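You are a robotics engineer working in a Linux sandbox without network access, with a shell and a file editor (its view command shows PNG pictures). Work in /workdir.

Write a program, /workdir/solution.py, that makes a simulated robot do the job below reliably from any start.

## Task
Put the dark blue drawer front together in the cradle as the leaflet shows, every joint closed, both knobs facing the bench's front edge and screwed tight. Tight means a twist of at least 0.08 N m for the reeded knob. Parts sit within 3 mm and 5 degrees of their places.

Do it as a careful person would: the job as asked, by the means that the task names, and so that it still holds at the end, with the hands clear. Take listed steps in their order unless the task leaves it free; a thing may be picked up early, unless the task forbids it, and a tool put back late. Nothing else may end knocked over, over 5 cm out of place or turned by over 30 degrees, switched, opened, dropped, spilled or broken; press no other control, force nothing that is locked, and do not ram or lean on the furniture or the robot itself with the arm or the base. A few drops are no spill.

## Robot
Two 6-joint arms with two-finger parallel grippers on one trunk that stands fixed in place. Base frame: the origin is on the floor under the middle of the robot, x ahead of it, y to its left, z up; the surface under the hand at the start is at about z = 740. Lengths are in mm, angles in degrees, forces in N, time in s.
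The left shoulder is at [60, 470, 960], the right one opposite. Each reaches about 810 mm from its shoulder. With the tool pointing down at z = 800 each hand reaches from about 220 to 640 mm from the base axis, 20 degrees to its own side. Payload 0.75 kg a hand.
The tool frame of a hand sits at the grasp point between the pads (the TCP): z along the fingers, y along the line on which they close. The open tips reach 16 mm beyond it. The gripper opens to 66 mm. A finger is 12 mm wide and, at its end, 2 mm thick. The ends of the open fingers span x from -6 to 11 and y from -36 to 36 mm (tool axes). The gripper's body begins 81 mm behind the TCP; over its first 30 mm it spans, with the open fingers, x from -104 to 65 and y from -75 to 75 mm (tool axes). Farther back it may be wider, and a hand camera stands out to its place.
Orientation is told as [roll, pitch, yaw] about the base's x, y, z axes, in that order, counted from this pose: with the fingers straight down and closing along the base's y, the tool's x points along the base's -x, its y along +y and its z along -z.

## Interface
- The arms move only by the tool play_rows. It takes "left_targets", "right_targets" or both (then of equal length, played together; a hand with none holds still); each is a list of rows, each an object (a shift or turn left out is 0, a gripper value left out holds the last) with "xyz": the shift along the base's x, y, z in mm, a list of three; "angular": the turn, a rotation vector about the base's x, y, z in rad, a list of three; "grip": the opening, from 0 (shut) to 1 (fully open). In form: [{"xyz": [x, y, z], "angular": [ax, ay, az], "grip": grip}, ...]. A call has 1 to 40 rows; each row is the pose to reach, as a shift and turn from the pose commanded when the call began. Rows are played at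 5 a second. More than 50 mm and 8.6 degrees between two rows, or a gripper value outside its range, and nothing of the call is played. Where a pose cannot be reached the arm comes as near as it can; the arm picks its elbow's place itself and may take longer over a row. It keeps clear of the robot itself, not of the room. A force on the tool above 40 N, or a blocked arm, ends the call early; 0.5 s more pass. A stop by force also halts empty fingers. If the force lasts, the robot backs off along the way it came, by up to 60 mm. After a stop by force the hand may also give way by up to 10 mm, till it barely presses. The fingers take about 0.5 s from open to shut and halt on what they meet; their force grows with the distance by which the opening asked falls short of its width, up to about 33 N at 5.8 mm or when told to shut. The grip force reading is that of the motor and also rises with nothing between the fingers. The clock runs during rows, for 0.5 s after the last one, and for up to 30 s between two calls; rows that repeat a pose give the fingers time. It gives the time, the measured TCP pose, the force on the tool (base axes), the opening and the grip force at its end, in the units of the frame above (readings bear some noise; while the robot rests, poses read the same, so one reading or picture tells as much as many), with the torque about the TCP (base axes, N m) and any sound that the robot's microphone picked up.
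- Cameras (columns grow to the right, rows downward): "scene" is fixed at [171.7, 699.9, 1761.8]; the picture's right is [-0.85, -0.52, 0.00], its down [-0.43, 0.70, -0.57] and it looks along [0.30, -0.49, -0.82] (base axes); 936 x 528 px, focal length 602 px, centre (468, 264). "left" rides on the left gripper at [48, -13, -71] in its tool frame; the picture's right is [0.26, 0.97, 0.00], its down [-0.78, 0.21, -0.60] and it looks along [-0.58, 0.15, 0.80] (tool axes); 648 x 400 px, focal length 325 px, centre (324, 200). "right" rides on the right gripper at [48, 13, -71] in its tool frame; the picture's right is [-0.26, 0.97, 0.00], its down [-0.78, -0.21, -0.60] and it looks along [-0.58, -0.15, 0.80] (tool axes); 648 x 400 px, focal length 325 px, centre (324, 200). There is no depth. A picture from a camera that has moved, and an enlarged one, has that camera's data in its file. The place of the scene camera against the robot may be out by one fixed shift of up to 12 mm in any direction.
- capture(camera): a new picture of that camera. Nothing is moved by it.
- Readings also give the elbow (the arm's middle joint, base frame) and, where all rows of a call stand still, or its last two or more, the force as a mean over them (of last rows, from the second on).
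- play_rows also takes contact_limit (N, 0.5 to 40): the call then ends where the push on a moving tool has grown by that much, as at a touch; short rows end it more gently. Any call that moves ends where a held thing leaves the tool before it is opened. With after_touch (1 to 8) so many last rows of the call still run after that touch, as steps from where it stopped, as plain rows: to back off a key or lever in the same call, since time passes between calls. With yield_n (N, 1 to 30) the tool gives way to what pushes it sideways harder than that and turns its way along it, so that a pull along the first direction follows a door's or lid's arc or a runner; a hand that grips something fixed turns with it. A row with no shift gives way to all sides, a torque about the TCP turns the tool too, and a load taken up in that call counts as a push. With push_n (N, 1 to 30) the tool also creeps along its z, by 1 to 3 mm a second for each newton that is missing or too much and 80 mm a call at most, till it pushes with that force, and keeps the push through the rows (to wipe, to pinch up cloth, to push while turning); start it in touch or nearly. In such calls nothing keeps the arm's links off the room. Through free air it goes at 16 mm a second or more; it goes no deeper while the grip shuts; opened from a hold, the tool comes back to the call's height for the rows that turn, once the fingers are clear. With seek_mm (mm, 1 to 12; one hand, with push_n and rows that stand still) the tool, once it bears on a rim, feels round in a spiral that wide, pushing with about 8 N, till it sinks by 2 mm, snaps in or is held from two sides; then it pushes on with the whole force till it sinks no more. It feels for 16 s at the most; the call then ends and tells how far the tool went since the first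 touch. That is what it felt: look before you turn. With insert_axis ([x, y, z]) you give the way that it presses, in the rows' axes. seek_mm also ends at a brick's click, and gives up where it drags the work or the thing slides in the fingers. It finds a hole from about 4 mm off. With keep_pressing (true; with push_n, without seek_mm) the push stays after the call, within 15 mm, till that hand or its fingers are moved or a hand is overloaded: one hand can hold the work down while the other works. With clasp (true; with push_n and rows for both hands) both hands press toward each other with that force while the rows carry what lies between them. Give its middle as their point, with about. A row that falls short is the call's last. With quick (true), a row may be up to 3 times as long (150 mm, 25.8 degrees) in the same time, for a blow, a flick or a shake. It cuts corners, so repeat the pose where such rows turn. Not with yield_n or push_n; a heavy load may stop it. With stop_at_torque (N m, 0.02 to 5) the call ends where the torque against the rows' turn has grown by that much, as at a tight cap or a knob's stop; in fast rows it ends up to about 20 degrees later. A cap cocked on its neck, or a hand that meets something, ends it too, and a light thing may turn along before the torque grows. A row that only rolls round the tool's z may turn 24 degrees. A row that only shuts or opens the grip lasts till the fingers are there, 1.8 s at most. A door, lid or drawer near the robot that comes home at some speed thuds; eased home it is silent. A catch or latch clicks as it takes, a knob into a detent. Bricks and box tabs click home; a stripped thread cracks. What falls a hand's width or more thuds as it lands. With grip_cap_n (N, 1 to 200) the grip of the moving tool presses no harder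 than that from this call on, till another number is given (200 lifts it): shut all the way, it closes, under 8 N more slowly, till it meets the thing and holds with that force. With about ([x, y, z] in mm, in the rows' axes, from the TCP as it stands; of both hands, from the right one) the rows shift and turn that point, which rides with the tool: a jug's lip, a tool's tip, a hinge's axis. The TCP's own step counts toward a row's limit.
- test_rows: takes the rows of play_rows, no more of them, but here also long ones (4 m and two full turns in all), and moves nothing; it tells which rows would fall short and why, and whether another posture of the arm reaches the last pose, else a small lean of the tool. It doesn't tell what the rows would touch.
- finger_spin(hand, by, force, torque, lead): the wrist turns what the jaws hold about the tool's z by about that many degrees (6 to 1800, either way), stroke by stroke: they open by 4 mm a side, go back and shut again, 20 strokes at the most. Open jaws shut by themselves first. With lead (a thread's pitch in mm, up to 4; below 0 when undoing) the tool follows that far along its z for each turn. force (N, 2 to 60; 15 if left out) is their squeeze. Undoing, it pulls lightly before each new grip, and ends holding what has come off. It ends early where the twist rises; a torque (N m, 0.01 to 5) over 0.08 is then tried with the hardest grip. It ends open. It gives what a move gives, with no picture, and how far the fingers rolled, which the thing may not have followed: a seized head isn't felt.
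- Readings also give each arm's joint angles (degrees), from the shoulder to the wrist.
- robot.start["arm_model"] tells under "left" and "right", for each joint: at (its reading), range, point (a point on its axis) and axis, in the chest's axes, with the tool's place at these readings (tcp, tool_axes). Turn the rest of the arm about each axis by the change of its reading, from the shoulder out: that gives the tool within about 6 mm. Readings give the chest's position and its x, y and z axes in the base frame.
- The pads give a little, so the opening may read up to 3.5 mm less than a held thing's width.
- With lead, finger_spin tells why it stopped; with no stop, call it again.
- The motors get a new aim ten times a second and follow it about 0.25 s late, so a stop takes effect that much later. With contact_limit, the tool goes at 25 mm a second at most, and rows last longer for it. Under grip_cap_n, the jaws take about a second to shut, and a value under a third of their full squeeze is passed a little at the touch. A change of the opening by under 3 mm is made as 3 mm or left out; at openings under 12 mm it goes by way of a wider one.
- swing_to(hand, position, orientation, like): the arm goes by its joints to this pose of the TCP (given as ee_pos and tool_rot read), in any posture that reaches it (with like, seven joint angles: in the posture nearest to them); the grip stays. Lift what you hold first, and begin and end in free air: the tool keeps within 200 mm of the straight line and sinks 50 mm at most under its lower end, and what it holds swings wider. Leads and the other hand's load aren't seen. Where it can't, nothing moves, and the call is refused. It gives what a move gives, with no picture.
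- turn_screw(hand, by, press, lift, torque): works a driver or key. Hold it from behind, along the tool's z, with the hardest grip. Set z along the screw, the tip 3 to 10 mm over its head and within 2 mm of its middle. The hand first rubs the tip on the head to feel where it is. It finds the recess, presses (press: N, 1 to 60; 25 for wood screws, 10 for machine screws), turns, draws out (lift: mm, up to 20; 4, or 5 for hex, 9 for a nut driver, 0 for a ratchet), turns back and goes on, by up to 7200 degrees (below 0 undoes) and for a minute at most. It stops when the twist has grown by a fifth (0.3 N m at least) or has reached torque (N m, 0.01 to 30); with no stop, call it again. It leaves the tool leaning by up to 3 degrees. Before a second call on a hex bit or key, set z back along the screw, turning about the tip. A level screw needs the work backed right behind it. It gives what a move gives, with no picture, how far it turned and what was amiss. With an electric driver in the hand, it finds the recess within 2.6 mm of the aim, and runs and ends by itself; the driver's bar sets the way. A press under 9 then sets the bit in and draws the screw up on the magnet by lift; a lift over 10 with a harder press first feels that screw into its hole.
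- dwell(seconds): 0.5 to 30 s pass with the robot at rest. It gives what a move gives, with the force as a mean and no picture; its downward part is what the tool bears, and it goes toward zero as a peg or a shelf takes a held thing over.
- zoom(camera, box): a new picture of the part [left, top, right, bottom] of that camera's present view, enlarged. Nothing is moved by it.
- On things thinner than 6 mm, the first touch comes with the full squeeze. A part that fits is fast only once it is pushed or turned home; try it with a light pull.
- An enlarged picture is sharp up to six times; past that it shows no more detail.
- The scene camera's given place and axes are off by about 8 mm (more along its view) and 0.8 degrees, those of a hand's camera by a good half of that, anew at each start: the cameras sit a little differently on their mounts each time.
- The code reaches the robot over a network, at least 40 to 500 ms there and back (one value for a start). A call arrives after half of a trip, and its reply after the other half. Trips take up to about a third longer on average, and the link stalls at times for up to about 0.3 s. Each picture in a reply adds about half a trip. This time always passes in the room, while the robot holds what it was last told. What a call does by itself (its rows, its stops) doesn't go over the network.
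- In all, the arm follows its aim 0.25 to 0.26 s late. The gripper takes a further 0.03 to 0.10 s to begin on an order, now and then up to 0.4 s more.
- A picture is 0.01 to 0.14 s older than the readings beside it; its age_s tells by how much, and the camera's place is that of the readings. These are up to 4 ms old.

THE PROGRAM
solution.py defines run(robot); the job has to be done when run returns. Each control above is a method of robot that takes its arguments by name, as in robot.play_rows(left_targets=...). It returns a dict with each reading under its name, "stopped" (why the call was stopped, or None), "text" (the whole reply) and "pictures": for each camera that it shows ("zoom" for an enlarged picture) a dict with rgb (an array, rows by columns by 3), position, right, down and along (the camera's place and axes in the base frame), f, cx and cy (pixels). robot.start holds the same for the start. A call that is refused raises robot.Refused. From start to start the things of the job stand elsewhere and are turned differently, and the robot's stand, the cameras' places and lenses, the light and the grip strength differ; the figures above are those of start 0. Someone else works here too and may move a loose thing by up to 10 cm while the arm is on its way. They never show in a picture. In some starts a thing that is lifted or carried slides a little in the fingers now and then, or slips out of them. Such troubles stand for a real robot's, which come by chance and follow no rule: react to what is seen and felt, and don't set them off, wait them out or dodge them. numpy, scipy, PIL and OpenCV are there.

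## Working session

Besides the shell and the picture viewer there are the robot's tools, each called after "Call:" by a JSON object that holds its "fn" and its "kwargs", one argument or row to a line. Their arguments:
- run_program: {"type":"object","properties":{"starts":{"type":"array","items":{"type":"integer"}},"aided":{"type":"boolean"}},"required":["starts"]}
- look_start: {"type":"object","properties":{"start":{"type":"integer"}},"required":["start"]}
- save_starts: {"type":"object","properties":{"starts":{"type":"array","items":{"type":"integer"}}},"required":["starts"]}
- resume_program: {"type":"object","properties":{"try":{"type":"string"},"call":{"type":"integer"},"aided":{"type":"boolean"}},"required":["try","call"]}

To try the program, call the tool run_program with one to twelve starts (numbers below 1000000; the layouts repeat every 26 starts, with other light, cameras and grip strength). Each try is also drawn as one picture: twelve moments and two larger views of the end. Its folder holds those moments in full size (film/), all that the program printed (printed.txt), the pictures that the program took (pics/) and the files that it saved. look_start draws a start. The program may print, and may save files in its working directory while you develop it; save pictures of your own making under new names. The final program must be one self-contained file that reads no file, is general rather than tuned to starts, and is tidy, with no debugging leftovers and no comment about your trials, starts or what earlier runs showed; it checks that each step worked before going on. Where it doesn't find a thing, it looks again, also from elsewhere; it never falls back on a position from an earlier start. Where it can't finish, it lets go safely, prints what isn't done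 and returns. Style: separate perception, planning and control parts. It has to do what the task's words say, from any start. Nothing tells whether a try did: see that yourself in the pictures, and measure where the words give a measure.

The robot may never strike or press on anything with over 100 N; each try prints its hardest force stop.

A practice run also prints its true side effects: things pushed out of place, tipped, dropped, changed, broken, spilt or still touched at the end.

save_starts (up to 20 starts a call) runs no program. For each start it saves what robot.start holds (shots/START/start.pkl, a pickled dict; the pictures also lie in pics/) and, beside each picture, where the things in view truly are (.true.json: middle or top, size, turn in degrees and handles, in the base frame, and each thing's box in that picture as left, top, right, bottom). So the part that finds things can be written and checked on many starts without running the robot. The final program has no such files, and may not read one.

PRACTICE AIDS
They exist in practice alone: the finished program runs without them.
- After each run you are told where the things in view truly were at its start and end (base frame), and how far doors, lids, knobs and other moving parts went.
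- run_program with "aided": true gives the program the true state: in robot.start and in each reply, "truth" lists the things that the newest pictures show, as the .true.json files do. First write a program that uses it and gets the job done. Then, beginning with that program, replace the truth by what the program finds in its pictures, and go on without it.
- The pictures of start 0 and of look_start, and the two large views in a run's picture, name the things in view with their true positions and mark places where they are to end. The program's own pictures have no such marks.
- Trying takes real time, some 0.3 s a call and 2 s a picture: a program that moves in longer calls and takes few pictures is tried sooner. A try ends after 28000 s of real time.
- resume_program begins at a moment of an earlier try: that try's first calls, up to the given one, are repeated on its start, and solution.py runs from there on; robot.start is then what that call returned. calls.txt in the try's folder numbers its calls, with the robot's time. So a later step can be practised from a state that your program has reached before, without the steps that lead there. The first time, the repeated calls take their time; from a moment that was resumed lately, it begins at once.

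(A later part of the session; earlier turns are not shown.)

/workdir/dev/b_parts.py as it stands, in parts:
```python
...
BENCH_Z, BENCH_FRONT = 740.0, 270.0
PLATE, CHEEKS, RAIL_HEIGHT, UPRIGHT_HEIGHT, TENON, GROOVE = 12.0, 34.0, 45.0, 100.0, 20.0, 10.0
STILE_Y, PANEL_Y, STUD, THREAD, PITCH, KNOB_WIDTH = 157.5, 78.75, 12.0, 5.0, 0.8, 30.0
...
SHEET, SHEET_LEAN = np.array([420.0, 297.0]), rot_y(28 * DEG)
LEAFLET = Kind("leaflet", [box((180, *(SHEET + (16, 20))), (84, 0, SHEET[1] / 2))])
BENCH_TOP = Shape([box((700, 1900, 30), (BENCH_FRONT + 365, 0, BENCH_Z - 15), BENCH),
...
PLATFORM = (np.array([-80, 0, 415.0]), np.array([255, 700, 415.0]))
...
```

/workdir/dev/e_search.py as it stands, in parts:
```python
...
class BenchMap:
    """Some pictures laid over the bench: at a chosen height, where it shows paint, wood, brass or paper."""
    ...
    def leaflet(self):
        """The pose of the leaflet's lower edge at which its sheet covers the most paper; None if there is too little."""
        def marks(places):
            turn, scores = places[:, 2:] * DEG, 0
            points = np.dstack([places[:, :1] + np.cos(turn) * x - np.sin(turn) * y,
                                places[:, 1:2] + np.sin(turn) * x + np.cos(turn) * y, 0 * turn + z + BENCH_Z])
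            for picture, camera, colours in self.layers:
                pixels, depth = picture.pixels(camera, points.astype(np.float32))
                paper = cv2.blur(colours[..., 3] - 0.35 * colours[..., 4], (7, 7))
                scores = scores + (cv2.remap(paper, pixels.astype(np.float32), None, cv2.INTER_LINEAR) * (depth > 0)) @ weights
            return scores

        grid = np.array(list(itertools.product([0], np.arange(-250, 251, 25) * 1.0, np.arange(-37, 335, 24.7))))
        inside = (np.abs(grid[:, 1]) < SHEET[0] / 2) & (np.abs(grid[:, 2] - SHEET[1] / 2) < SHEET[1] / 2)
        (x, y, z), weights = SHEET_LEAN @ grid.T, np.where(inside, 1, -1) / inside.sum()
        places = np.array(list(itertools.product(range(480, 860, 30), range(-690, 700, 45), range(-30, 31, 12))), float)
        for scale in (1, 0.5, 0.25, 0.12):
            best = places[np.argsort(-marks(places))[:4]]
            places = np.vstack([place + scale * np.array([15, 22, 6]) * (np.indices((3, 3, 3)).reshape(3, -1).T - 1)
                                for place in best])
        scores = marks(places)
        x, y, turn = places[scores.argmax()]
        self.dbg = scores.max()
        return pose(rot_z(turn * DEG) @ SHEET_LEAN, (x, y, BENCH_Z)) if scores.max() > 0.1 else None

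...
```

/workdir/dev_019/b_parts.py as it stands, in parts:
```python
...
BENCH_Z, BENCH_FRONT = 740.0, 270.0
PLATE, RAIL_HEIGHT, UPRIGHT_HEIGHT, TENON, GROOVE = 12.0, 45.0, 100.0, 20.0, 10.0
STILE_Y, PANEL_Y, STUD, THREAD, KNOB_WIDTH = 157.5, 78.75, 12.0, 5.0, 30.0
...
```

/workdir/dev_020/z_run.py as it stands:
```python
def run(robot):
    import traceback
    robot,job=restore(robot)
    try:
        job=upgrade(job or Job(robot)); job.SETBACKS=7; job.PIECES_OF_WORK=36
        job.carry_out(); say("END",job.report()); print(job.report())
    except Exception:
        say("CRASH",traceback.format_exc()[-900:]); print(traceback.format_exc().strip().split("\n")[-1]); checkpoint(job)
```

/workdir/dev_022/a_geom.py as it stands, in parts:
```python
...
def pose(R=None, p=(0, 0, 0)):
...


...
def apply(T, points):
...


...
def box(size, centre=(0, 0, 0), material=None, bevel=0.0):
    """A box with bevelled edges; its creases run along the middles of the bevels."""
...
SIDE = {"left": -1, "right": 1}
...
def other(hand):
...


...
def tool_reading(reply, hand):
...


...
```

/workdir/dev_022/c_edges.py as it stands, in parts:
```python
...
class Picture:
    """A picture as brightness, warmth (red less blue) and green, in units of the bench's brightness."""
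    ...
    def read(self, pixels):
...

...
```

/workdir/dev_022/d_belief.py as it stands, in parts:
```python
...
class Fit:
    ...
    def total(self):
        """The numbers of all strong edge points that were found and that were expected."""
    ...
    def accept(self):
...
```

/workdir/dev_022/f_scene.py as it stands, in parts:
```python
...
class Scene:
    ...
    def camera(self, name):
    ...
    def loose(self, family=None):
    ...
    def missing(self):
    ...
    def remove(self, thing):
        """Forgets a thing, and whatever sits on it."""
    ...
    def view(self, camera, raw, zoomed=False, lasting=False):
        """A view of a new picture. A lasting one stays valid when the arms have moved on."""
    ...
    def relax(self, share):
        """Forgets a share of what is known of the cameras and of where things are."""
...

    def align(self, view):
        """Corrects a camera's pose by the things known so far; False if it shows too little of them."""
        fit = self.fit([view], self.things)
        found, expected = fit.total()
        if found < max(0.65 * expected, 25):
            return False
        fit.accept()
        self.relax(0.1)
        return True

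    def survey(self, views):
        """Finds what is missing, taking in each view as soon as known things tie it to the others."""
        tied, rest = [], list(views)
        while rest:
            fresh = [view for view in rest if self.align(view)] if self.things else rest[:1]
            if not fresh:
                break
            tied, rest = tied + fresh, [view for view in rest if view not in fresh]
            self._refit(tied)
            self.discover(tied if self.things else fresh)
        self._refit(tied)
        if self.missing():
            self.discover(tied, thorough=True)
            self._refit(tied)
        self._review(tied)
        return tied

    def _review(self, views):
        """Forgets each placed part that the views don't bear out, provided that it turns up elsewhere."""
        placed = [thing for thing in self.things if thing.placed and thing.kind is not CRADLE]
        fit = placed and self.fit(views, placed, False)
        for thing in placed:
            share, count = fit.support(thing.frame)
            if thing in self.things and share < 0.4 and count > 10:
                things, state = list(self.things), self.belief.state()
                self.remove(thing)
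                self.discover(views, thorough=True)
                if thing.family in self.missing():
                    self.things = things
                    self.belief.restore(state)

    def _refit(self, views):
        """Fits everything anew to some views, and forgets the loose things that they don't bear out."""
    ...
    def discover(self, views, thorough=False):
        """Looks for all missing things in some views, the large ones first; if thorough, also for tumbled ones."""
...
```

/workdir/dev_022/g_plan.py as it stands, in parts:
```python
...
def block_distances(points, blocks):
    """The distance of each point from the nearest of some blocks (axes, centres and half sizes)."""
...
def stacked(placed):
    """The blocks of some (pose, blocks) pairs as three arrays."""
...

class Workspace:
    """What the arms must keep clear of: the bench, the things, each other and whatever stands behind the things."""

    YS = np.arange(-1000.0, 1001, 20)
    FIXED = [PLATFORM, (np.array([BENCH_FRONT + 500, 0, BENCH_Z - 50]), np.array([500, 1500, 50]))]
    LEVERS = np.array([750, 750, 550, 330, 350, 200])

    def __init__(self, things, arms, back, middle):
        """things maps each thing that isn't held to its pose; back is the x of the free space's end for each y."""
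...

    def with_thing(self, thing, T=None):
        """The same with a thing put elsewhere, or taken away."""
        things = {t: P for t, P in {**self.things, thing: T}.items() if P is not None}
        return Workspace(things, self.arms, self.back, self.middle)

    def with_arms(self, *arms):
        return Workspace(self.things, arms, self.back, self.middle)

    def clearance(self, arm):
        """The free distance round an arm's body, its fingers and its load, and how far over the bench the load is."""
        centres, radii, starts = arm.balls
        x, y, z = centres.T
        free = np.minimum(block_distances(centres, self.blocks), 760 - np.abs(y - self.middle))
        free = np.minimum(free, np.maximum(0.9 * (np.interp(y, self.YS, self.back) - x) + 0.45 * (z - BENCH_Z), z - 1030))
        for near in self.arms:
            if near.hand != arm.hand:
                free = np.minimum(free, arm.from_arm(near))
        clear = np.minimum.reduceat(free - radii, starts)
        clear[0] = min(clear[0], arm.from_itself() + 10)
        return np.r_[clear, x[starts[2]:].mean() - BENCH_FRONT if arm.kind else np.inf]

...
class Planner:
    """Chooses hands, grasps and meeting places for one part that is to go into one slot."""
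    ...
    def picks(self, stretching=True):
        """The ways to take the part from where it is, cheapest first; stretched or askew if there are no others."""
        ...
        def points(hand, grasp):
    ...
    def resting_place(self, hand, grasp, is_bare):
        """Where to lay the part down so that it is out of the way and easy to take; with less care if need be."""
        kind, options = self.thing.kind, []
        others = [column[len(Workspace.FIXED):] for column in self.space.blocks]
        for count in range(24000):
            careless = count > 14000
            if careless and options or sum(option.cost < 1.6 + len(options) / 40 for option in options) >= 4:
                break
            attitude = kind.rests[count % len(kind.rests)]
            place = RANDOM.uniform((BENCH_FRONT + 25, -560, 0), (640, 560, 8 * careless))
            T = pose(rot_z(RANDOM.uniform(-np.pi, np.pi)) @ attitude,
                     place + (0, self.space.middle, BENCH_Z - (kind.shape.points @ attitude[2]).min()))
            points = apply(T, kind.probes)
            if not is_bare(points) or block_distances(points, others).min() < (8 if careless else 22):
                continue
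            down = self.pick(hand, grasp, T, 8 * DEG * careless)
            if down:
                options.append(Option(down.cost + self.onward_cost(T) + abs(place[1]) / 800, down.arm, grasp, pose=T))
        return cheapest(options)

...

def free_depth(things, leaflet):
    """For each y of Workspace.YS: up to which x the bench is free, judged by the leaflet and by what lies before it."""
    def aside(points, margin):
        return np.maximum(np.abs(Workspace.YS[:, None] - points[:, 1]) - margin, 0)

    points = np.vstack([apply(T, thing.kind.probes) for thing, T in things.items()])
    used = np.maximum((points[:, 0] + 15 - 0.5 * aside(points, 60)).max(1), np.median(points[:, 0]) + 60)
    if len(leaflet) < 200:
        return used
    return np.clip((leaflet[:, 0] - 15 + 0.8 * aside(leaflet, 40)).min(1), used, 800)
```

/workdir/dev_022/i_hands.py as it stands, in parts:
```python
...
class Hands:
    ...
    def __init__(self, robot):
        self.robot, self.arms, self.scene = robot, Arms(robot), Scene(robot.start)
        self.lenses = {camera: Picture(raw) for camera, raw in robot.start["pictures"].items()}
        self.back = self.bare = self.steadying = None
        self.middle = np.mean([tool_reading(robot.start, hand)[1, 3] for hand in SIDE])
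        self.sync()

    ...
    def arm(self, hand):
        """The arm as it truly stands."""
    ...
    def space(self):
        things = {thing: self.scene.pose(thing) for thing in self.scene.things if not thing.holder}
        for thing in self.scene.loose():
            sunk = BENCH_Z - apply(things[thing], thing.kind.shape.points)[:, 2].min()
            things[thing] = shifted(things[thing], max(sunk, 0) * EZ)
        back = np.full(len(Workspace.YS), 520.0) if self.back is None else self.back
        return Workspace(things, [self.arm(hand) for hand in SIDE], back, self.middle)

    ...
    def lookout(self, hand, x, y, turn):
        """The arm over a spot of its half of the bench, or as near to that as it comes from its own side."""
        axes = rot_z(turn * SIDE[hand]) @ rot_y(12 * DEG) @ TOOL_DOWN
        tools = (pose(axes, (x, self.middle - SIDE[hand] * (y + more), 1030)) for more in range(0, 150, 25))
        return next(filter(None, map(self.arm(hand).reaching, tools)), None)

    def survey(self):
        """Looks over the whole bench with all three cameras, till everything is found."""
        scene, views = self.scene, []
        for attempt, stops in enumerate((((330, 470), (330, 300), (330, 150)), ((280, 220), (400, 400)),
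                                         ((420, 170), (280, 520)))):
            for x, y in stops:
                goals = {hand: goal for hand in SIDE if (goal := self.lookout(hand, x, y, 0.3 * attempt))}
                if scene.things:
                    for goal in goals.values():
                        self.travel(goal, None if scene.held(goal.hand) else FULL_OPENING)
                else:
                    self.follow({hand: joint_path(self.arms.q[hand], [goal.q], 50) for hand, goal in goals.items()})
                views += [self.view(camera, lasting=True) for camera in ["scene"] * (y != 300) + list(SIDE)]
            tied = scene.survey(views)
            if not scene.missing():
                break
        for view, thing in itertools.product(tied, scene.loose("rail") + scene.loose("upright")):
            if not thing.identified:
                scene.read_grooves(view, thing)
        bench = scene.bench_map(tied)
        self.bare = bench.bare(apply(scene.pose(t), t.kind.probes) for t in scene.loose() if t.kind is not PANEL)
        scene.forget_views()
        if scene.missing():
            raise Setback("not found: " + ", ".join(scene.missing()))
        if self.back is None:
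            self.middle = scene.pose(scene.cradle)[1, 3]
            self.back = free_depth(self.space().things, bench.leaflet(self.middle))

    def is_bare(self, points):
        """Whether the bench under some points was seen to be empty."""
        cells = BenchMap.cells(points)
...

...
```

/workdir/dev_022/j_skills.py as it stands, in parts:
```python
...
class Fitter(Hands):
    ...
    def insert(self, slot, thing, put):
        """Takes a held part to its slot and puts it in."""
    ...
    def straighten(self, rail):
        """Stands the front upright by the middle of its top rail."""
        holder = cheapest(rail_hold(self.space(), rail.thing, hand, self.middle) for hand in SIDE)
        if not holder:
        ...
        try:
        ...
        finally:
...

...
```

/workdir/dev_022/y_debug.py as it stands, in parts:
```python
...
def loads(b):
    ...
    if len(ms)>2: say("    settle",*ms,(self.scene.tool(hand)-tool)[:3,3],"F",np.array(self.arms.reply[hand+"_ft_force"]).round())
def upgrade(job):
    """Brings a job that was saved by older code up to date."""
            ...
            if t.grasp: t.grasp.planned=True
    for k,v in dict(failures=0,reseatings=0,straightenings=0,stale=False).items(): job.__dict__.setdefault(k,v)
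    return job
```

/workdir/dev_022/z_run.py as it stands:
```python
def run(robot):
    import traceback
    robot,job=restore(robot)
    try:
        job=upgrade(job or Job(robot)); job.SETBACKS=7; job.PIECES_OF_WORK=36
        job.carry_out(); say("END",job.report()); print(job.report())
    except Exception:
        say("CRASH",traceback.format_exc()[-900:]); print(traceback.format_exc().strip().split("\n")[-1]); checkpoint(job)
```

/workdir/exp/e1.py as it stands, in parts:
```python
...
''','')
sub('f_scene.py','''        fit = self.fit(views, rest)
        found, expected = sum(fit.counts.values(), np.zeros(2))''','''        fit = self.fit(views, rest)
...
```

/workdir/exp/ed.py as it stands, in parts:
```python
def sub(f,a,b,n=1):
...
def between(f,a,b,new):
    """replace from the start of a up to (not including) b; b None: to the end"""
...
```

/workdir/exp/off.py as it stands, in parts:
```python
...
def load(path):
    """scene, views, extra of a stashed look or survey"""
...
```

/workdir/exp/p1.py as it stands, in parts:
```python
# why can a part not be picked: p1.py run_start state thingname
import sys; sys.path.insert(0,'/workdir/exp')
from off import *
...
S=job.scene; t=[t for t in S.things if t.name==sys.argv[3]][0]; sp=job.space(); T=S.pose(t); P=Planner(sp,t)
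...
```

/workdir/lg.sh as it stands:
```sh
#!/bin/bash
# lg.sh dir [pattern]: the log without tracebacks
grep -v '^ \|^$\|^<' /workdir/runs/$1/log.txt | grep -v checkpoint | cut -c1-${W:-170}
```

View /tmp/a.png

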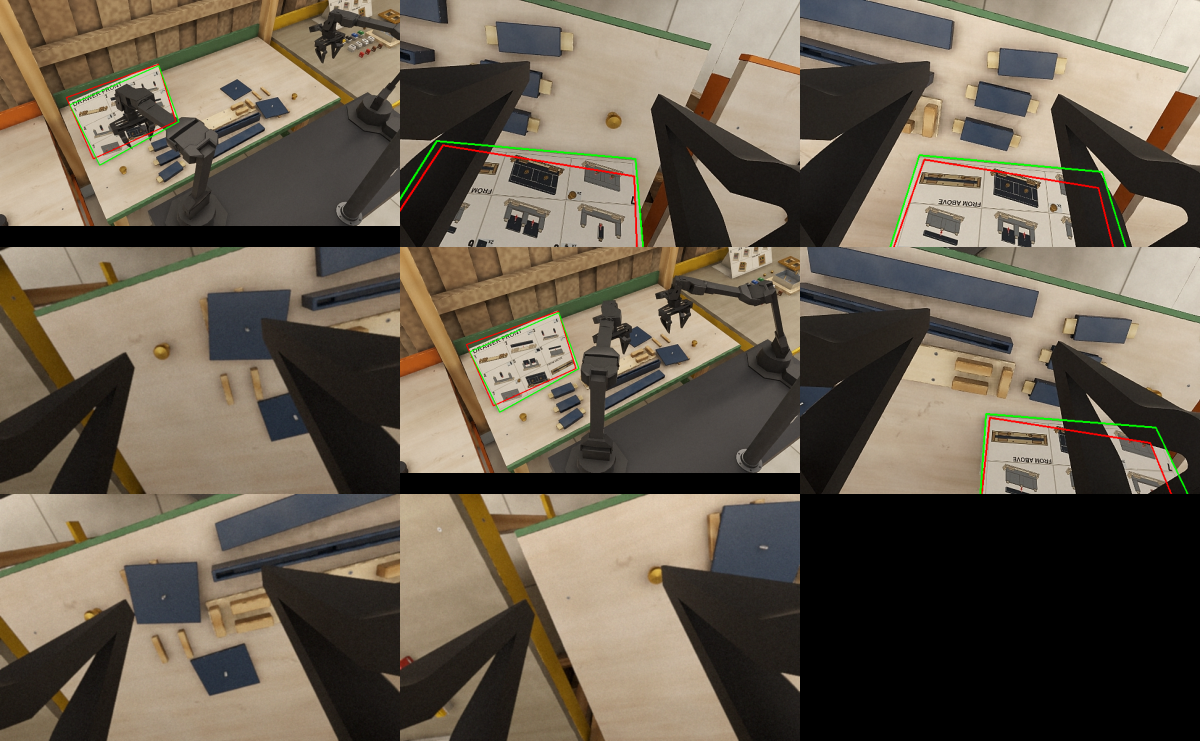

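```bash
cd /workdir && cat > /tmp/ed1.py <<'E'
import sys; sys.path.insert(0,'/workdir/exp')
from ed import *
sub('e_search.py','        self.dbg = scores.max()\n','')
sub('e_search.py','if scores.max() > 0.1 else None','if scores.max() > 0.35 else None')
sub('b_parts.py','PLATE, CHEEKS, RAIL_HEIGHT, UPRIGHT_HEIGHT, TENON, GROOVE = 12.0, 34.0, 45.0','PLATE, RAIL_HEIGHT, UPRIGHT_HEIGHT, TENON, GROOVE = 12.0, 45.0')
sub('b_parts.py','[box((180, *(SHEET + (16, 20))), (84, 0, SHEET[1] / 2))]','[box((190, *(SHEET + (30, 30))), (79, 0, SHEET[1] / 2))]')
between('g_plan.py','class Workspace:','    def with_thing','''class Room:
    """What stands still round the work: the robot's stand, the bench with its ends, and the leaflet."""

    YS = np.arange(-1000.0, 1001, 20)
    FLOOR = [PLATFORM, (np.array([BENCH_FRONT + 500, 0, BENCH_Z - 50]), np.array([500, 1500, 50]))]

    def __init__(self, middle, leaflet=None, used=None):
        """Where the leaflet isn't known, the bench counts as free only as far back as the points `used` lie on it."""
        self.middle, self.back = middle, np.full(len(self.YS), 520.0 if leaflet is None else 790.0)
        self.placed = [(np.eye(4), self.FLOOR)] + [(leaflet, LEAFLET.blocks)] * (leaflet is not None)
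        if leaflet is None and used is not None:
            aside = np.maximum(np.abs(self.YS[:, None] - used[:, 1]) - 60, 0)
            self.back = np.maximum((used[:, 0] + 15 - 0.5 * aside).max(1), np.median(used[:, 0]) + 60)

    def within(self, points):
        """How far some points are from the ends and the back of the free space."""
        x, y, z = points.T
        behind = 0.9 * (np.interp(y, self.YS, self.back) - x) + 0.45 * (z - BENCH_Z)
        return np.minimum(760 - np.abs(y - self.middle), np.maximum(behind, z - 1030))


class Workspace:
    """What the arms must keep clear of: the room, the things and each other."""

    LEVERS = np.array([750, 750, 550, 330, 350, 200])

    def __init__(self, things, arms, room):
        """things maps each thing that isn't held to its pose."""
        self.things, self.arms, self.room = things, arms, room
        self.blocks = stacked(room.placed + [(T, thing.kind.blocks) for thing, T in things.items()])

''')
sub('g_plan.py','Workspace(things, self.arms, self.back, self.middle)','Workspace(things, self.arms, self.room)')
sub('g_plan.py','Workspace(self.things, arms, self.back, self.middle)','Workspace(self.things, arms, self.room)')
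between('g_plan.py','        x, y, z = centres.T\n        free = np.minimum(block_d','        for near in self.arms','''        free = np.minimum(block_distances(centres, self.blocks), self.room.within(centres))
''')
sub('g_plan.py','x[starts[2]:].mean() - BENCH_FRONT','centres[starts[2]:, 0].mean() - BENCH_FRONT')
sub('g_plan.py','len(Workspace.FIXED)','len(Room.FLOOR)')
sub('g_plan.py','(0, self.space.middle, BENCH_Z','(0, self.space.room.middle, BENCH_Z')
between('g_plan.py','\n\ndef free_depth',None,'')
sub('i_hands.py','''        self.back = self.bare = self.steadying = None
        self.middle = np.mean([tool_reading(robot.start, hand)[1, 3] for hand in SIDE])
''','''        self.leaflet = self.bare = self.steadying = None
        self.room = Room(np.mean([tool_reading(robot.start, hand)[1, 3] for hand in SIDE]))
''')
sub('i_hands.py','''        back = np.full(len(Workspace.YS), 520.0) if self.back is None else self.back
        return Workspace(things, [self.arm(hand) for hand in SIDE], back, self.middle)''','''        return Workspace(things, [self.arm(hand) for hand in SIDE], self.room)''')
sub('i_hands.py','(x, self.middle - SIDE','(x, self.room.middle - SIDE')
between('i_hands.py','        if self.back is None:\n            self.middle','\n    def is_bare','''        if self.leaflet is None:
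            self.leaflet = bench.leaflet()
            used = np.vstack([apply(scene.pose(thing), thing.kind.probes) for thing in scene.things])
            self.room = Room(scene.pose(scene.cradle)[1, 3], self.leaflet, used)
''')
sub('j_skills.py','hand, self.middle) for hand','hand, self.room.middle) for hand')
E
python3 /tmp/ed1.py; grep -n "middle\b" dev/[g-k]*.py | grep -v '"""' ; grep -n "\.back\b\|\.middle" exp/*.py | head -20; tail -5 dev/g_plan.py; cat exp/p1.py
```

```text
dev/g_plan.py:92:    def __init__(self, middle, leaflet=None, used=None):
dev/g_plan.py:94:        self.middle, self.back = middle, np.full(len(self.YS), 520.0 if leaflet is None else 790.0)
dev/g_plan.py:104:        return np.minimum(760 - np.abs(y - self.middle), np.maximum(behind, z - 1030))
dev/g_plan.py:517:                     place + (0, self.space.room.middle, BENCH_Z - (kind.shape.points @ attitude[2]).min()))
dev/i_hands.py:185:        tools = (pose(axes, (x, self.room.middle - SIDE[hand] * (y + more), 1030)) for more in range(0, 150, 25))
dev/j_skills.py:357:        holder = cheapest(rail_hold(self.space(), rail.thing, hand, self.room.middle) for hand in SIDE)
exp/b1.py:7:    jobs=(loads(open(f,'rb').read()) for f in fs); job=next((j for j in jobs if j.back is not None),None)
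exp/b1.py:14:    cv2.polylines(im,[np.array([P(x,y) for x,y in zip(job.back,Workspace.YS)])],False,(255,0,0),1)
exp/p1.py:6:print(T[:3,3],'shift',{h:S.belief.values[h][10:] for h in SIDE},'back',np.interp(T[1,3],sp.YS,sp.back))
exp/r1.py:8:for y,x in zip(Workspace.YS,job.back):
            break
        if (space.clearance(option.arm) > IN_TRANSIT + 3).all():
            option.cost += 4 * hidden(option.arm, option.eye)
            best = cheapest([best, option])
    return best and best.arm
# why can a part not be picked: p1.py run_start state thingname
import sys; sys.path.insert(0,'/workdir/exp')
from off import *
job=upgrade(loads(open(glob.glob(f'runs/{sys.argv[1]}/state{sys.argv[2]}*')[0],'rb').read()))
S=job.scene; t=[t for t in S.things if t.name==sys.argv[3]][0]; sp=job.space(); T=S.pose(t); P=Planner(sp,t)
print(T[:3,3],'shift',{h:S.belief.values[h][10:] for h in SIDE},'back',np.interp(T[1,3],sp.YS,sp.back))
print('picks',[(o.arm.hand,gd(o.grasp),round(o.cost,1)) for o in P.picks()][:4])
rows=[]
for h in SIDE:
    for g in GRASPS[t.family]:
        arm=P.arms[h].holding(g.opening); tools=g.approach(T)+[shifted(T@g.tool,45*EZ)]
        qs=[joint_angles(h,shifted(x,-arm.shift)) for x in tools]
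        if qs[0] is None or (T@g.tool)[2,2]>0: continue
        out=max(np.max(np.maximum(USUAL_LOW-q,q-USUAL_HIGH)) if q is not None else 9 for q in qs)/DEG
        cl=P.space.with_thing(t,T).clearance(arm.at(qs[0]))
        rows.append((max(out,0)+np.maximum(AT_WORK-cl,0)[:2].sum(),h,gd(g),(qs[0]/DEG).round(),round(out),cl[:2].round(1)))
for r in sorted(rows,key=lambda r:r[0])[:6]: print(*r[1:])
```

```bash
cd /workdir && cat > /tmp/ed2.py <<'E'
import sys; sys.path.insert(0,'/workdir/exp')
from ed import *
sub('z_run.py','    return job\ndef run','''    if not hasattr(job,"room"):
        job.room=Room(job.middle); job.leaflet=None
        if job.back is not None: job.room.back=job.back
    return job
def run''') if 'def upgrade' in open('/workdir/dev/z_run.py').read() else sub('y_debug.py','''job.__dict__.setdefault(k,v)
''','''job.__dict__.setdefault(k,v)
    if not hasattr(job,"room"):
        job.room=Room(job.middle); job.leaflet=None
        if job.back is not None: job.room.back=job.back
''')
E
python3 /tmp/ed2.py; sed -i "s/,'back',np.interp(T\[1,3\],sp.YS,sp.back))/)/" exp/p1.py
cat > exp/l6.py <<'E'
import sys; sys.path.insert(0,'/workdir/exp')
from off import *
for s in map(int,sys.argv[1:]):
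    d=sorted(glob.glob(f'runs/0*_start{s}'))[-1]; sights,off=pickle.load(open(f'/tmp/sights{s}.pkl','rb'))
    fs=sorted(glob.glob(d+'/state*'))
    if not fs: print(s,'none'); continue
    job=upgrade(loads(open(fs[0],'rb').read())); S=job.scene
    if S.missing(): print(s,'missing'); continue
    T=BenchMap([(Picture(dict(info,rgb=rgb)),c,m) for rgb,info,c,m in sights]).leaflet()
    rooms=[job.room,Room(job.room.middle,T)]; o=[]
    for t in S.loose():
        if block_distances(apply(S.pose(t),t.kind.probes),stacked([(T,LEAFLET.blocks)])).min()>130: continue
        cs=[]
        for job.room in rooms:
            p=Planner(job.space(),t).picks(); cs.append('%.1f(%d)'%(p[0].cost,len(p)) if p else '-')
        o.append('%s d%.0f %s'%(t.name,block_distances(apply(S.pose(t),t.kind.probes),stacked([(T,LEAFLET.blocks)])).min(),'>'.join(cs)))
    print(s,d[5:8],T[:2,3].round(),o,flush=True)
E
python3 exp/l6.py 0 1 2 3 4 5 6 7 8 11 12 14 15 16 17 18 19 20 21 22 23 25 2>&1 | tail -30
```

```text
0 020 [679. 466.] ['upright 57 d102 0.0(29)>0.0(29)', 'knob 61 d63 0.1(53)>0.1(51)']
1 020 [726. 444.] ['upright 20 d71 0.1(29)>0.1(29)']
2 020 [645. 294.] ['panel 17 d53 1.2(15)>1.2(15)', 'upright 47 d26 0.2(32)>0.1(32)']
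3 none
4 020 [694. 240.] ['rail 10 d34 1.6(6)>1.6(6)', 'upright 32 d109 0.2(35)>0.2(35)']
5 020 [692. 432.] ['upright 41 d72 0.1(42)>0.1(42)']
6 020 [707. 505.] ['upright 22 d93 0.1(35)>0.1(35)']
7 020 [696. 342.] ['upright 12 d98 0.1(35)>0.1(35)']
8 020 [739. 241.] ['upright 15 d100 0.3(24)>0.3(24)', 'panel 42 d84 1.2(8)>1.2(8)']
11 020 [682. 384.] ['upright 24 d91 0.0(39)>0.0(39)', 'knob 38 d125 0.0(64)>0.0(64)', 'panel 47 d55 1.6(6)>1.6(6)']
12 020 [711. 216.] ['panel 24 d122 1.2(14)>1.2(14)', 'upright 38 d99 0.1(30)>0.1(30)']
14 022 [690. 322.] ['upright 21 d80 0.2(32)>0.2(32)']
15 missing
16 022 [654. 338.] ['upright 31 d65 0.0(38)>0.0(38)', 'knob 84 d103 0.0(68)>0.0(67)']
17 022 [744. 371.] ['rail 128 d64 2.6(47)>2.6(47)']
18 022 [592. 418.] ['panel 11 d41 2.0(3)>2.0(2)']
19 022 [576. 483.] ['upright 129 d128 0.1(36)>0.1(36)', 'upright 135 d46 0.0(37)>0.1(37)', 'knob 178 d94 0.1(57)>0.0(66)']
20 022 [566. 382.] ['knob 72 d20 0.1(41)>0.1(38)', 'upright 104 d105 0.0(33)>0.0(33)', 'upright 111 d10 0.7(30)>0.7(30)']
21 022 [634. 314.] ['upright 36 d80 0.0(38)>0.0(38)']
22 022 [609. 488.] ['upright 47 d60 0.0(39)>0.0(39)', 'panel 98 d127 1.6(5)>1.6(5)']
23 missing
25 missing
```

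```bash
cd /workdir && ./lg.sh 022_start24 | cut -c1-220 | head -20; ls runs/022_start24 | head -30; cat exp/s1.py; cat reg.sh
```

```text
[11 15] survey tied 1 of 8 kn54[ 415 -338  740] kn211[481 532 740] ['rail', 'panel', 'upright', 'cradle'] 6s
[21 38] survey tied 0 of 14 kn54[ 415 -338  740] kn211[481 532 740] ['rail', 'panel', 'upright', 'cradle'] 0s
[31 60] survey tied 0 of 20 kn54[ 415 -338  740] kn211[481 532 740] ['rail', 'panel', 'upright', 'cradle'] 0s
[31 60] SETBACK Setback('not found: rail, panel, upright, cradle') ['take_stock', 'survey']
[46 85] survey tied 0 of 8 kn54[ 415 -338  740] kn211[481 532 740] ['rail', 'panel', 'upright', 'cradle'] 0s
[56 102] survey tied 0 of 14 kn54[ 415 -338  740] kn211[481 532 740] ['rail', 'panel', 'upright', 'cradle'] 0s
[66 124] survey tied 0 of 20 kn54[ 415 -338  740] kn211[481 532 740] ['rail', 'panel', 'upright', 'cradle'] 0s
[66 124] SETBACK Setback('not found: rail, panel, upright, cradle') ['take_stock', 'survey']
[81 149] survey tied 0 of 8 kn54[ 415 -338  740] kn211[481 532 740] ['rail', 'panel', 'upright', 'cradle'] 0s
[91 166] survey tied 0 of 14 kn54[ 415 -338  740] kn211[481 532 740] ['rail', 'panel', 'upright', 'cradle'] 0s
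[101 188] survey tied 0 of 20 kn54[ 415 -338  740] kn211[481 532 740] ['rail', 'panel', 'upright', 'cradle'] 0s
[101 188] SETBACK Setback('not found: rail, panel, upright, cradle') ['take_stock', 'survey']
[116 214] survey tied 0 of 8 kn54[ 415 -338  740] kn211[481 532 740] ['rail', 'panel', 'upright', 'cradle'] 0s
[126 231] survey tied 0 of 14 kn54[ 415 -338  740] kn211[481 532 740] ['rail', 'panel', 'upright', 'cradle'] 0s
[136 252] survey tied 0 of 20 kn54[ 415 -338  740] kn211[481 532 740] ['rail', 'panel', 'upright', 'cradle'] 0s
[136 252] SETBACK Setback('not found: rail, panel, upright, cradle') ['take_stock', 'survey']
[151 278] survey tied 0 of 8 kn54[ 415 -338  740] kn211[481 532 740] ['rail', 'panel', 'upright', 'cradle'] 0s
[161 295] survey tied 0 of 14 kn54[ 415 -338  740] kn211[481 532 740] ['rail', 'panel', 'upright', 'cradle'] 0s
[171 317] survey tied 0 of 20 kn54[ 415 -338  740] kn211[481 532 740] ['rail', 'panel', 'upright', 'cradle'] 0s
[171 317] SETBACK Setback('not found: rail, panel, upright, cradle') ['take_stock', 'survey']
calls.txt
film
film.png
log.txt
pics
printed.txt
solution.py
state0032_t64.00.pkl
state0067_t128.00.pkl
state0102_t192.20.pkl
state0137_t256.40.pkl
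state0172_t321.40.pkl
state0207_t385.80.pkl
survey0011.pkl
survey0021.pkl
survey0031.pkl
survey0046.pkl
survey0056.pkl
survey0066.pkl
survey0081.pkl
survey0091.pkl
survey0101.pkl
survey0116.pkl
survey0126.pkl
survey0136.pkl
survey0151.pkl
survey0161.pkl
survey0171.pkl
survey0186.pkl
survey0196.pkl
import sys; sys.path.insert(0,'/workdir/exp')
from off import *
S,V,_=load(sys.argv[1]); s=int(sys.argv[1].split('start')[1].split('/')[0])
old=Scene._try
def tr(self,views,family,kind,T,sl):
    t0=time.time(); r=old(self,views,family,kind,T,sl)
    if sys.argv[2] in ('v',family): print('  try',len(views),family,sl,T[:3,3].round(),T[:3,0].round(1),'->',r[2][:3,3].round(),r[2][:3,0].round(2),r[2][2,:3].round(2),'%.2f'%r[0],'%.1fs'%(time.time()-t0))
    return r
if len(sys.argv)>2: Scene._try=tr
t0=time.time(); tied=S.survey(V); print(len(tied),len(V),'%.1fs'%(time.time()-t0),compare(S,s),S.missing())
f=S.fit(tied,S.things,False); print([(t.name,'%.2f/%d'%f.support(t.frame)) for t in S.things])
sheet([draw(S,[v]) for v in V],3)
#!/bin/bash
# reg.sh tag: tracking regression over batch 018
cd /workdir; (python3 exp/l2.py runs/018_start{0,1,10,12,13,17} > /tmp/${1}1.txt 2>&1 &  python3 exp/l2.py runs/018_start{2,20,23,4,6,9} > /tmp/${1}2.txt 2>&1; wait); grep -h mean /tmp/${1}?.txt | awk '{printf "%s:%s ", substr($1,15), $4}'; echo; cat /tmp/${1}?.txt | grep -c LOST; cat /tmp/${1}?.txt | wc -l
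```

```bash
cd /workdir && python3 exp/s1.py runs/022_start24/survey0011.pkl v 2>&1 | awk 'NR<=14 || /^[0-9]/ || /^\[/' | cut -c1-170; python3 -c "
import cv2; im=cv2.imread('/tmp/a.png'); cv2.imwrite('/tmp/a.png',cv2.resize(im,None,fx=0.6,fy=0.6,interpolation=cv2.INTER_AREA))"
```

```text
  try 1 upright 0 [ 633. -216.  762.] [ 0.8 -0.6  0. ] -> [ 636. -214.  763.] [ 0.83 -0.56  0.  ] [ 0.  1. -0.] 0.30 0.0s
  try 1 upright 0 [ 636. -198.  750.] [ 0.  0. -1.] -> [ 639. -193.  750.] [ 0.  0. -1.] [-1.  0.  0.] 0.43 0.0s
  try 1 upright 0 [ 609. -222.  762.] [ 0.3 -1.   0. ] -> [ 603. -223.  762.] [ 0.29 -0.96 -0.  ] [-0.  1.  0.] 0.17 0.0s
  try 1 upright 0 [ 579. -231.  762.] [0.6 0.8 0. ] -> [ 578. -231.  762.] [0.61 0.79 0.  ] [ 0.  1. -0.] 0.05 0.0s
  try 1 upright 0 [ 597. -207.  750.] [ 0. -0. -1.] -> [ 601. -200.  750.] [-0.  0. -1.] [-1. -0. -0.] 0.50 0.0s
  try 1 cradle 0 [519. -57. 740.] [ 1. -0.  0.] -> [518. -58. 740.] [ 1.   -0.03  0.  ] [0. 0. 1.] 0.20 0.0s
  try 1 knob 0 [ 414. -339.  740.] [ 0.  0. -1.] -> [ 415. -338.  740.] [ 0.  0. -1.] [-1.  0.  0.] 0.67 0.0s
  try 1 knob 0 [330. 729. 740.] [ 0.  0. -1.] -> [324. 729. 740.] [ 0. -0. -1.] [-1. -0.  0.] 0.33 0.0s
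  try 1 knob 0 [657. 738. 740.] [ 0.  0. -1.] -> [658. 736. 740.] [-0.  0. -1.] [-1.  0.  0.] 0.29 0.0s
  try 1 knob 5 [ 414. -339.  769.] [0. 0. 1.] -> [ 411. -337.  769.] [-0.19 -0.1   0.98] [ 0.98  0.1  -0.19] 0.55 0.0s
  try 1 knob 5 [ 430. -339.  751.] [ 1.   0.  -0.2] -> [ 431. -338.  752.] [ 0.96  0.05 -0.27] [-0.27  0.02  0.96] 0.29 0.0s
  try 1 knob 5 [ 428. -331.  751.] [ 0.8  0.5 -0.2] -> [ 425. -331.  750.] [ 0.76  0.51 -0.4 ] [-0.4   0.02  0.92] 0.47 0.0s
  try 1 knob 5 [ 422. -325.  751.] [ 0.5  0.8 -0.2] -> [ 423. -327.  751.] [ 0.53  0.8  -0.27] [-0.27 -0.02  0.96] 0.37 0.0s
  try 1 knob 5 [ 414. -323.  751.] [ 0.   1.  -0.2] -> [ 416. -324.  751.] [ 0.03  0.98 -0.21] [-0.21  0.01  0.98] 0.33 0.0s
1 8 6.0s kn/kn[4 9 0] kn/kn[ 3 26  0] ['rail', 'panel', 'upright', 'cradle']
[('knob 54', '0.80/10'), ('knob 211', '1.00/8')]
```

View /tmp/a.png

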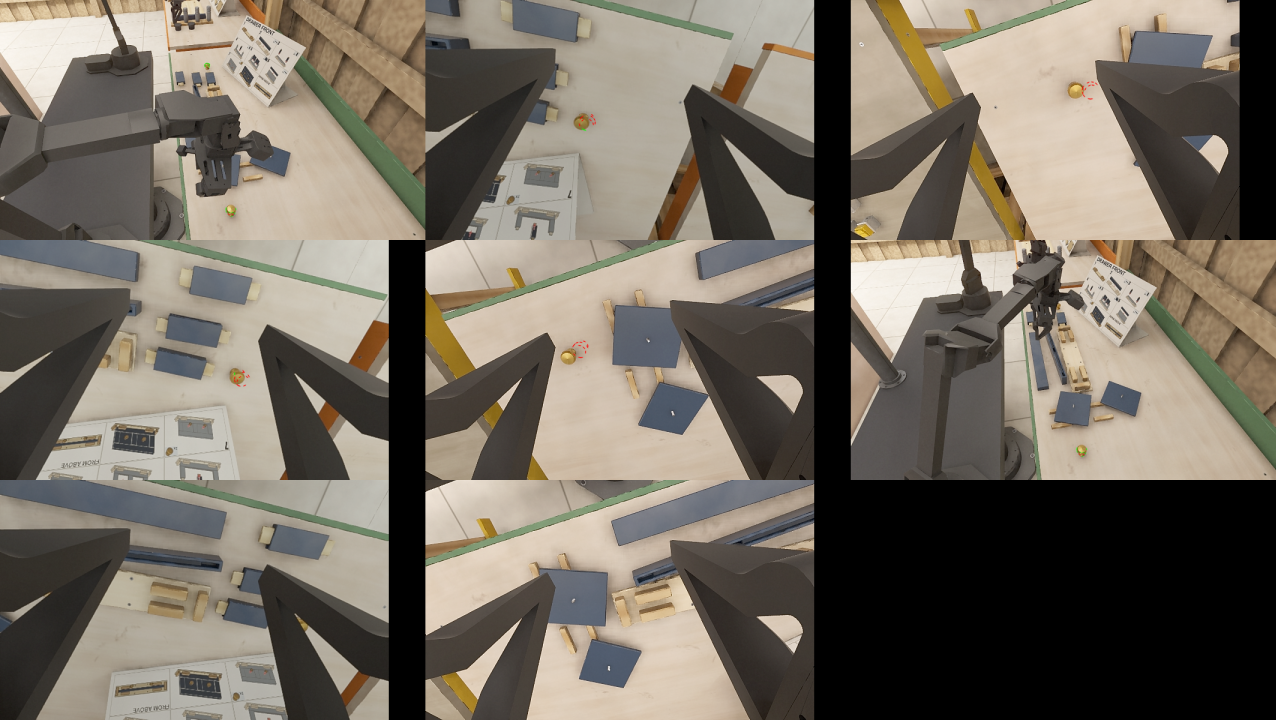

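```bash
cd /workdir && cat > /tmp/ed3.py <<'E'
import sys; sys.path.insert(0,'/workdir/exp')
from ed import *
between('f_scene.py','    def align(self, view):','        self._refit(tied)\n        if self.missing():','''    def align(self, view):
        """Corrects a camera's pose by the things known so far; False if it belies them, None if it shows too little."""
        fit = self.fit([view], self.things)
        found, expected = fit.total()
        if found < max(0.65 * expected, 25):
            return None if expected < 40 else False
        fit.accept()
        self.relax(0.1)
        return True

    def survey(self, views):
        """Finds what is missing. Takes in each view as soon as known things tie it to the others, or else on trust."""
        tied, rest = [], sorted(views, key=lambda view: view.camera.parent is not None)
        while rest:
            verdicts = {view: self.align(view) for view in rest}
            blank = [view for view in rest if verdicts[view] is None]
            fresh = [view for view in rest if verdicts[view]] or blank[:1 if self.missing() else None]
            if not fresh:
                break
            tied, rest = tied + fresh, [view for view in rest if view not in fresh]
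            self._refit(tied)
            self.discover(tied if self.things else fresh)
''')
sub('f_scene.py','''    def _review(self, views):''','''    def start_over(self):
        """Forgets the loose things, an empty cradle, and what they have taught about the cameras."""
        for thing in self.loose():
            self.remove(thing)
        if self.things == [self.cradle]:
            self.remove(self.cradle)
        self.relax(1.0)

    def _review(self, views):''')
sub('i_hands.py','''            if not scene.missing():
                break
''','''            if not scene.missing():
                break
            if len(tied) < len(views) / 2:
                scene.start_over()
''')
E
python3 /tmp/ed3.py; python3 exp/s1.py runs/022_start24/survey0011.pkl 2>&1 | cut -c1-400; for r in 022_start15 022_start23 022_start25; do ./lg.sh $r | grep "survey" | cut -c1-330; done
```

```text
8 8 9.2s kn/kn[4 3 0] ra/ra[1 4 0] ra/ra[2 4 0] pa/pa[ 4  5 -1] pa/pa[3 4 0] cradle [474.1  94.7] 0.3 kn/kn[-1  5  0] up/mu[-1  4  0] up/st[0 5 0] up/st[-1  4  0] []
[('knob 54', '0.84/49'), ('rail 84', '1.00/252'), ('rail 90', '0.99/138'), ('panel 93', '1.00/112'), ('panel 96', '0.95/119'), ('cradle 106', '0.95/289'), ('knob 149', '0.84/32'), ('upright 151', '0.97/68'), ('upright 153', '0.92/72'), ('upright 158', '0.88/113')]
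[11 14] survey tied 8 of 8 ra10[384  45 764] pa16[600  41 743] pa19[ 614 -181  750] cr30[473  92 740] kn73[ 356 -406  740] kn116[460 560 740] ra123[328  89 750] mu130[480
[30 61] survey tied 8 of 8 ra10[384  46 764] pa16[600  41 743] pa19[ 613 -181  750] cr30[473  92 740] kn73[ 355 -405  740] kn116[460 560 740] ra123[327  89 751] mu130[480
[221 365] survey tied 8 of 8 ra10[475  90 774] pa19[ 615 -184  750] cr30[475  90 740] kn73[ 356 -408  739] ra123[330  87 750] st130[475 -69 847] mu143[400 408 750] st151[
[231 388] survey tied 14 of 14 ra10[476  90 774] pa19[ 615 -184  750] cr30[475  90 740] kn73[ 357 -408  739] ra123[330  87 750] st130[475 -69 847] mu143[400 408 749] st15
[241 416] survey tied 20 of 20 ra10[476  90 774] pa19[ 616 -183  750] cr30[476  90 740] kn73[ 358 -408  739] ra123[331  88 750] st130[476 -69 847] mu143[400 409 749] st15
[241 416] SETBACK Setback('not found: knob') ['take_stock', 'survey']
[256 448] survey tied 8 of 8 ra10[476  90 774] pa19[ 616 -184  750] cr30[476  90 740] kn73[ 358 -409  739] ra123[331  87 750] st130[476 -69 847] mu143[401 408 749] st151[
[266 471] survey tied 14 of 14 ra10[476  89 774] pa19[ 616 -185  749] cr30[476  89 740] kn73[ 357 -410  738] ra123[331  87 750] st130[475 -70 847] mu143[401 407 749] st15
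[276 496] survey tied 20 of 20 ra10[476  89 774] pa19[ 616 -184  750] cr30[476  90 740] kn73[ 358 -409  739] ra123[331  87 750] st130[476 -69 847] mu143[401 408 749] st15
[276 496] SETBACK Setback('not found: knob') ['take_stock', 'survey']
[291 528] survey tied 8 of 8 ra10[478  90 774] pa19[ 618 -183  750] cr30[478  90 740] kn73[ 360 -409  738] ra123[332  87 750] st130[477 -69 847] mu143[402 408 749] st151[
[301 552] survey tied 14 of 14 ra10[477  87 774] pa19[ 616 -186  750] cr30[477  88 740] kn73[ 357 -411  738] ra123[331  85 750] st130[476 -71 847] mu143[402 406 750] st15
[311 579] survey tied 20 of 20 ra10[477  87 774] pa19[ 617 -186  750] cr30[477  87 740] kn73[ 358 -411  739] ra123[332  85 750] st130[476 -72 847] mu143[402 406 750] st15
[311 579] SETBACK Setback('not found: knob') ['take_stock', 'survey']
[326 612] survey tied 8 of 8 ra10[476  85 774] pa19[ 614 -190  750] cr30[476  85 740] kn73[ 354 -413  738] ra123[330  83 750] st130[474 -74 847] mu143[403 404 750] st151[
[336 636] survey tied 14 of 14 ra10[476  83 774] pa19[ 613 -192  750] cr30[476  83 740] kn73[ 353 -415  739] ra123[330  82 750] st130[474 -76 847] mu143[403 402 750] st15
[346 665] survey tied 20 of 20 ra10[475  83 774] pa19[ 613 -192  750] cr30[475  83 740] kn73[ 353 -415  739] ra123[330  82 750] st130[473 -76 847] mu143[402 402 749] st15
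[346 665] SETBACK Setback('not found: knob') ['take_stock', 'survey']
[361 702] survey tied 8 of 8 ra10[474  81 774] pa19[ 612 -193  750] cr30[475  82 740] kn73[ 352 -417  739] ra123[329  80 750] st130[473 -77 847] mu143[402 401 749] st151[
[371 725] survey tied 14 of 14 ra10[475  80 774] pa19[ 612 -195  749] cr30[475  80 740] kn73[ 351 -418  739] ra123[330  79 750] st130[473 -79 847] mu143[403 399 749] st15
[381 754] survey tied 20 of 20 ra10[477  80 774] pa19[ 615 -194  750] cr30[477  81 740] kn73[ 354 -417  739] ra123[332  79 750] st130[475 -78 847] mu143[404 399 749] st15
[381 754] SETBACK Setback('not found: knob') ['take_stock', 'survey']
[11 10] survey tied 8 of 8 ra7[335  -1 750] ra9[423   1 749] pa12[534 -37 750] mu16[531 312 749] mu23[426 277 749] mu30[319 302 751] cr34[472 -11 740] kn77[389 509 740] p
[32 59] survey tied 8 of 8 ra7[337  -2 751] ra9[425   8 750] pa12[536 -38 751] st16[533 311 749] mu23[428 276 750] st30[321 301 751] cr34[474 -12 740] pa123[ 355 -296  75
[120 176] survey tied 8 of 8 ra7[473 -11 774] pa12[ 461 -540  742] st16[534 311 749] mu23[428 276 750] st30[321 302 750] cr34[473 -11 740] pa123[ 355 -295  757] kn257[391
[225 309] survey tied 7 of 8 ra7[476 -12 774] pa12[ 464 -542  741] st16[476 146 848] mu23[432 276 749] st30[ 476 -171  847] cr34[478 -12 740] pa123[ 357 -296  757] kn268[
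[285 386] survey tied 6 of 8 ra7[478 -12 774] pa12[ 465 -541  740] st16[477 146 848] mu23[476 -13 847] st30[ 477 -170  847] cr34[479 -12 740] pa123[ 358 -296  756] kn283[
[388 529] survey tied 6 of 8 ra7[482 -12 774] pa12[483 -92 846] st16[478 146 848] mu23[481 -12 847] st30[ 484 -170  847] cr34[483 -11 740] pa123[480  67 846] kn283[394 50
[403 553] survey tied 5 of 8 ra7[482 -11 774] pa12[483 -91 846] st16[479 147 848] mu23[481 -11 847] st30[ 484 -169  847] cr34[484 -11 740] pa123[481  68 846] kn283[396 50
[418 576] survey tied 5 of 8 ra7[485 -11 774] pa12[486 -92 846] st16[482 147 848] mu23[484 -12 847] st30[ 486 -169  847] cr34[486 -11 740] pa123[484  67 846] kn283[398 50
[11 10] survey tied 8 of 8 pa8[ 418 -215  757] pa11[ 670 -213  747] mu18[376 393 750] ra101[378 104 751] ra104[463  57 763] mu111[487 393 750] mu117[646 321 749] cr209[52
[28 58] survey tied 8 of 8 pa8[ 416 -214  758] pa11[ 668 -210  747] ra101[375 105 751] ra104[460  59 763] mu111[483 394 749] mu117[642 323 749] cr209[522  91 740] kn252[ 
[209 285] survey tied 7 of 8 pa8[ 420 -223  757] pa11[ 673 -221  748] ra101[380  97 750] ra104[528  81 774] st117[529 -77 847] cr209[527  82 740] kn252[ 380 -333  740] st
[339 446] survey tied 7 of 8 pa8[528  -4 846] ra101[381  91 749] ra104[529  75 774] st117[528 -82 847] cr209[528  76 740] kn252[ 381 -339  739] st307[529 233 847] kn350[5
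[508 666] survey tied 5 of 8 pa8[528   0 846] ra101[527  79 919] ra104[527  80 774] st117[527 -78 847] cr209[527  80 740] kn252[ 381 -335  740] st307[528 238 847] mu358[5
[734 963] survey tied 5 of 8 pa8[530   2 846] ra101[531  81 919] ra104[530  82 773] st117[530 -76 847] cr209[530  81 740] kn252[525   4 845] st307[530 239 848] mu358[530 
[744 981] survey tied 9 of 14 pa8[531   2 846] ra101[532  81 919] ra104[532  81 774] st117[532 -76 847] cr209[532  81 740] kn252[527   3 845] st307[532 239 848] mu358[532
[762 1016] survey tied 5 of 8 pa8[531   2 846] ra101[532  80 919] ra104[531  81 774] st117[532 -76 847] cr209[531  80 740] kn252[527   3 845] st307[531 239 848] mu358[531
```

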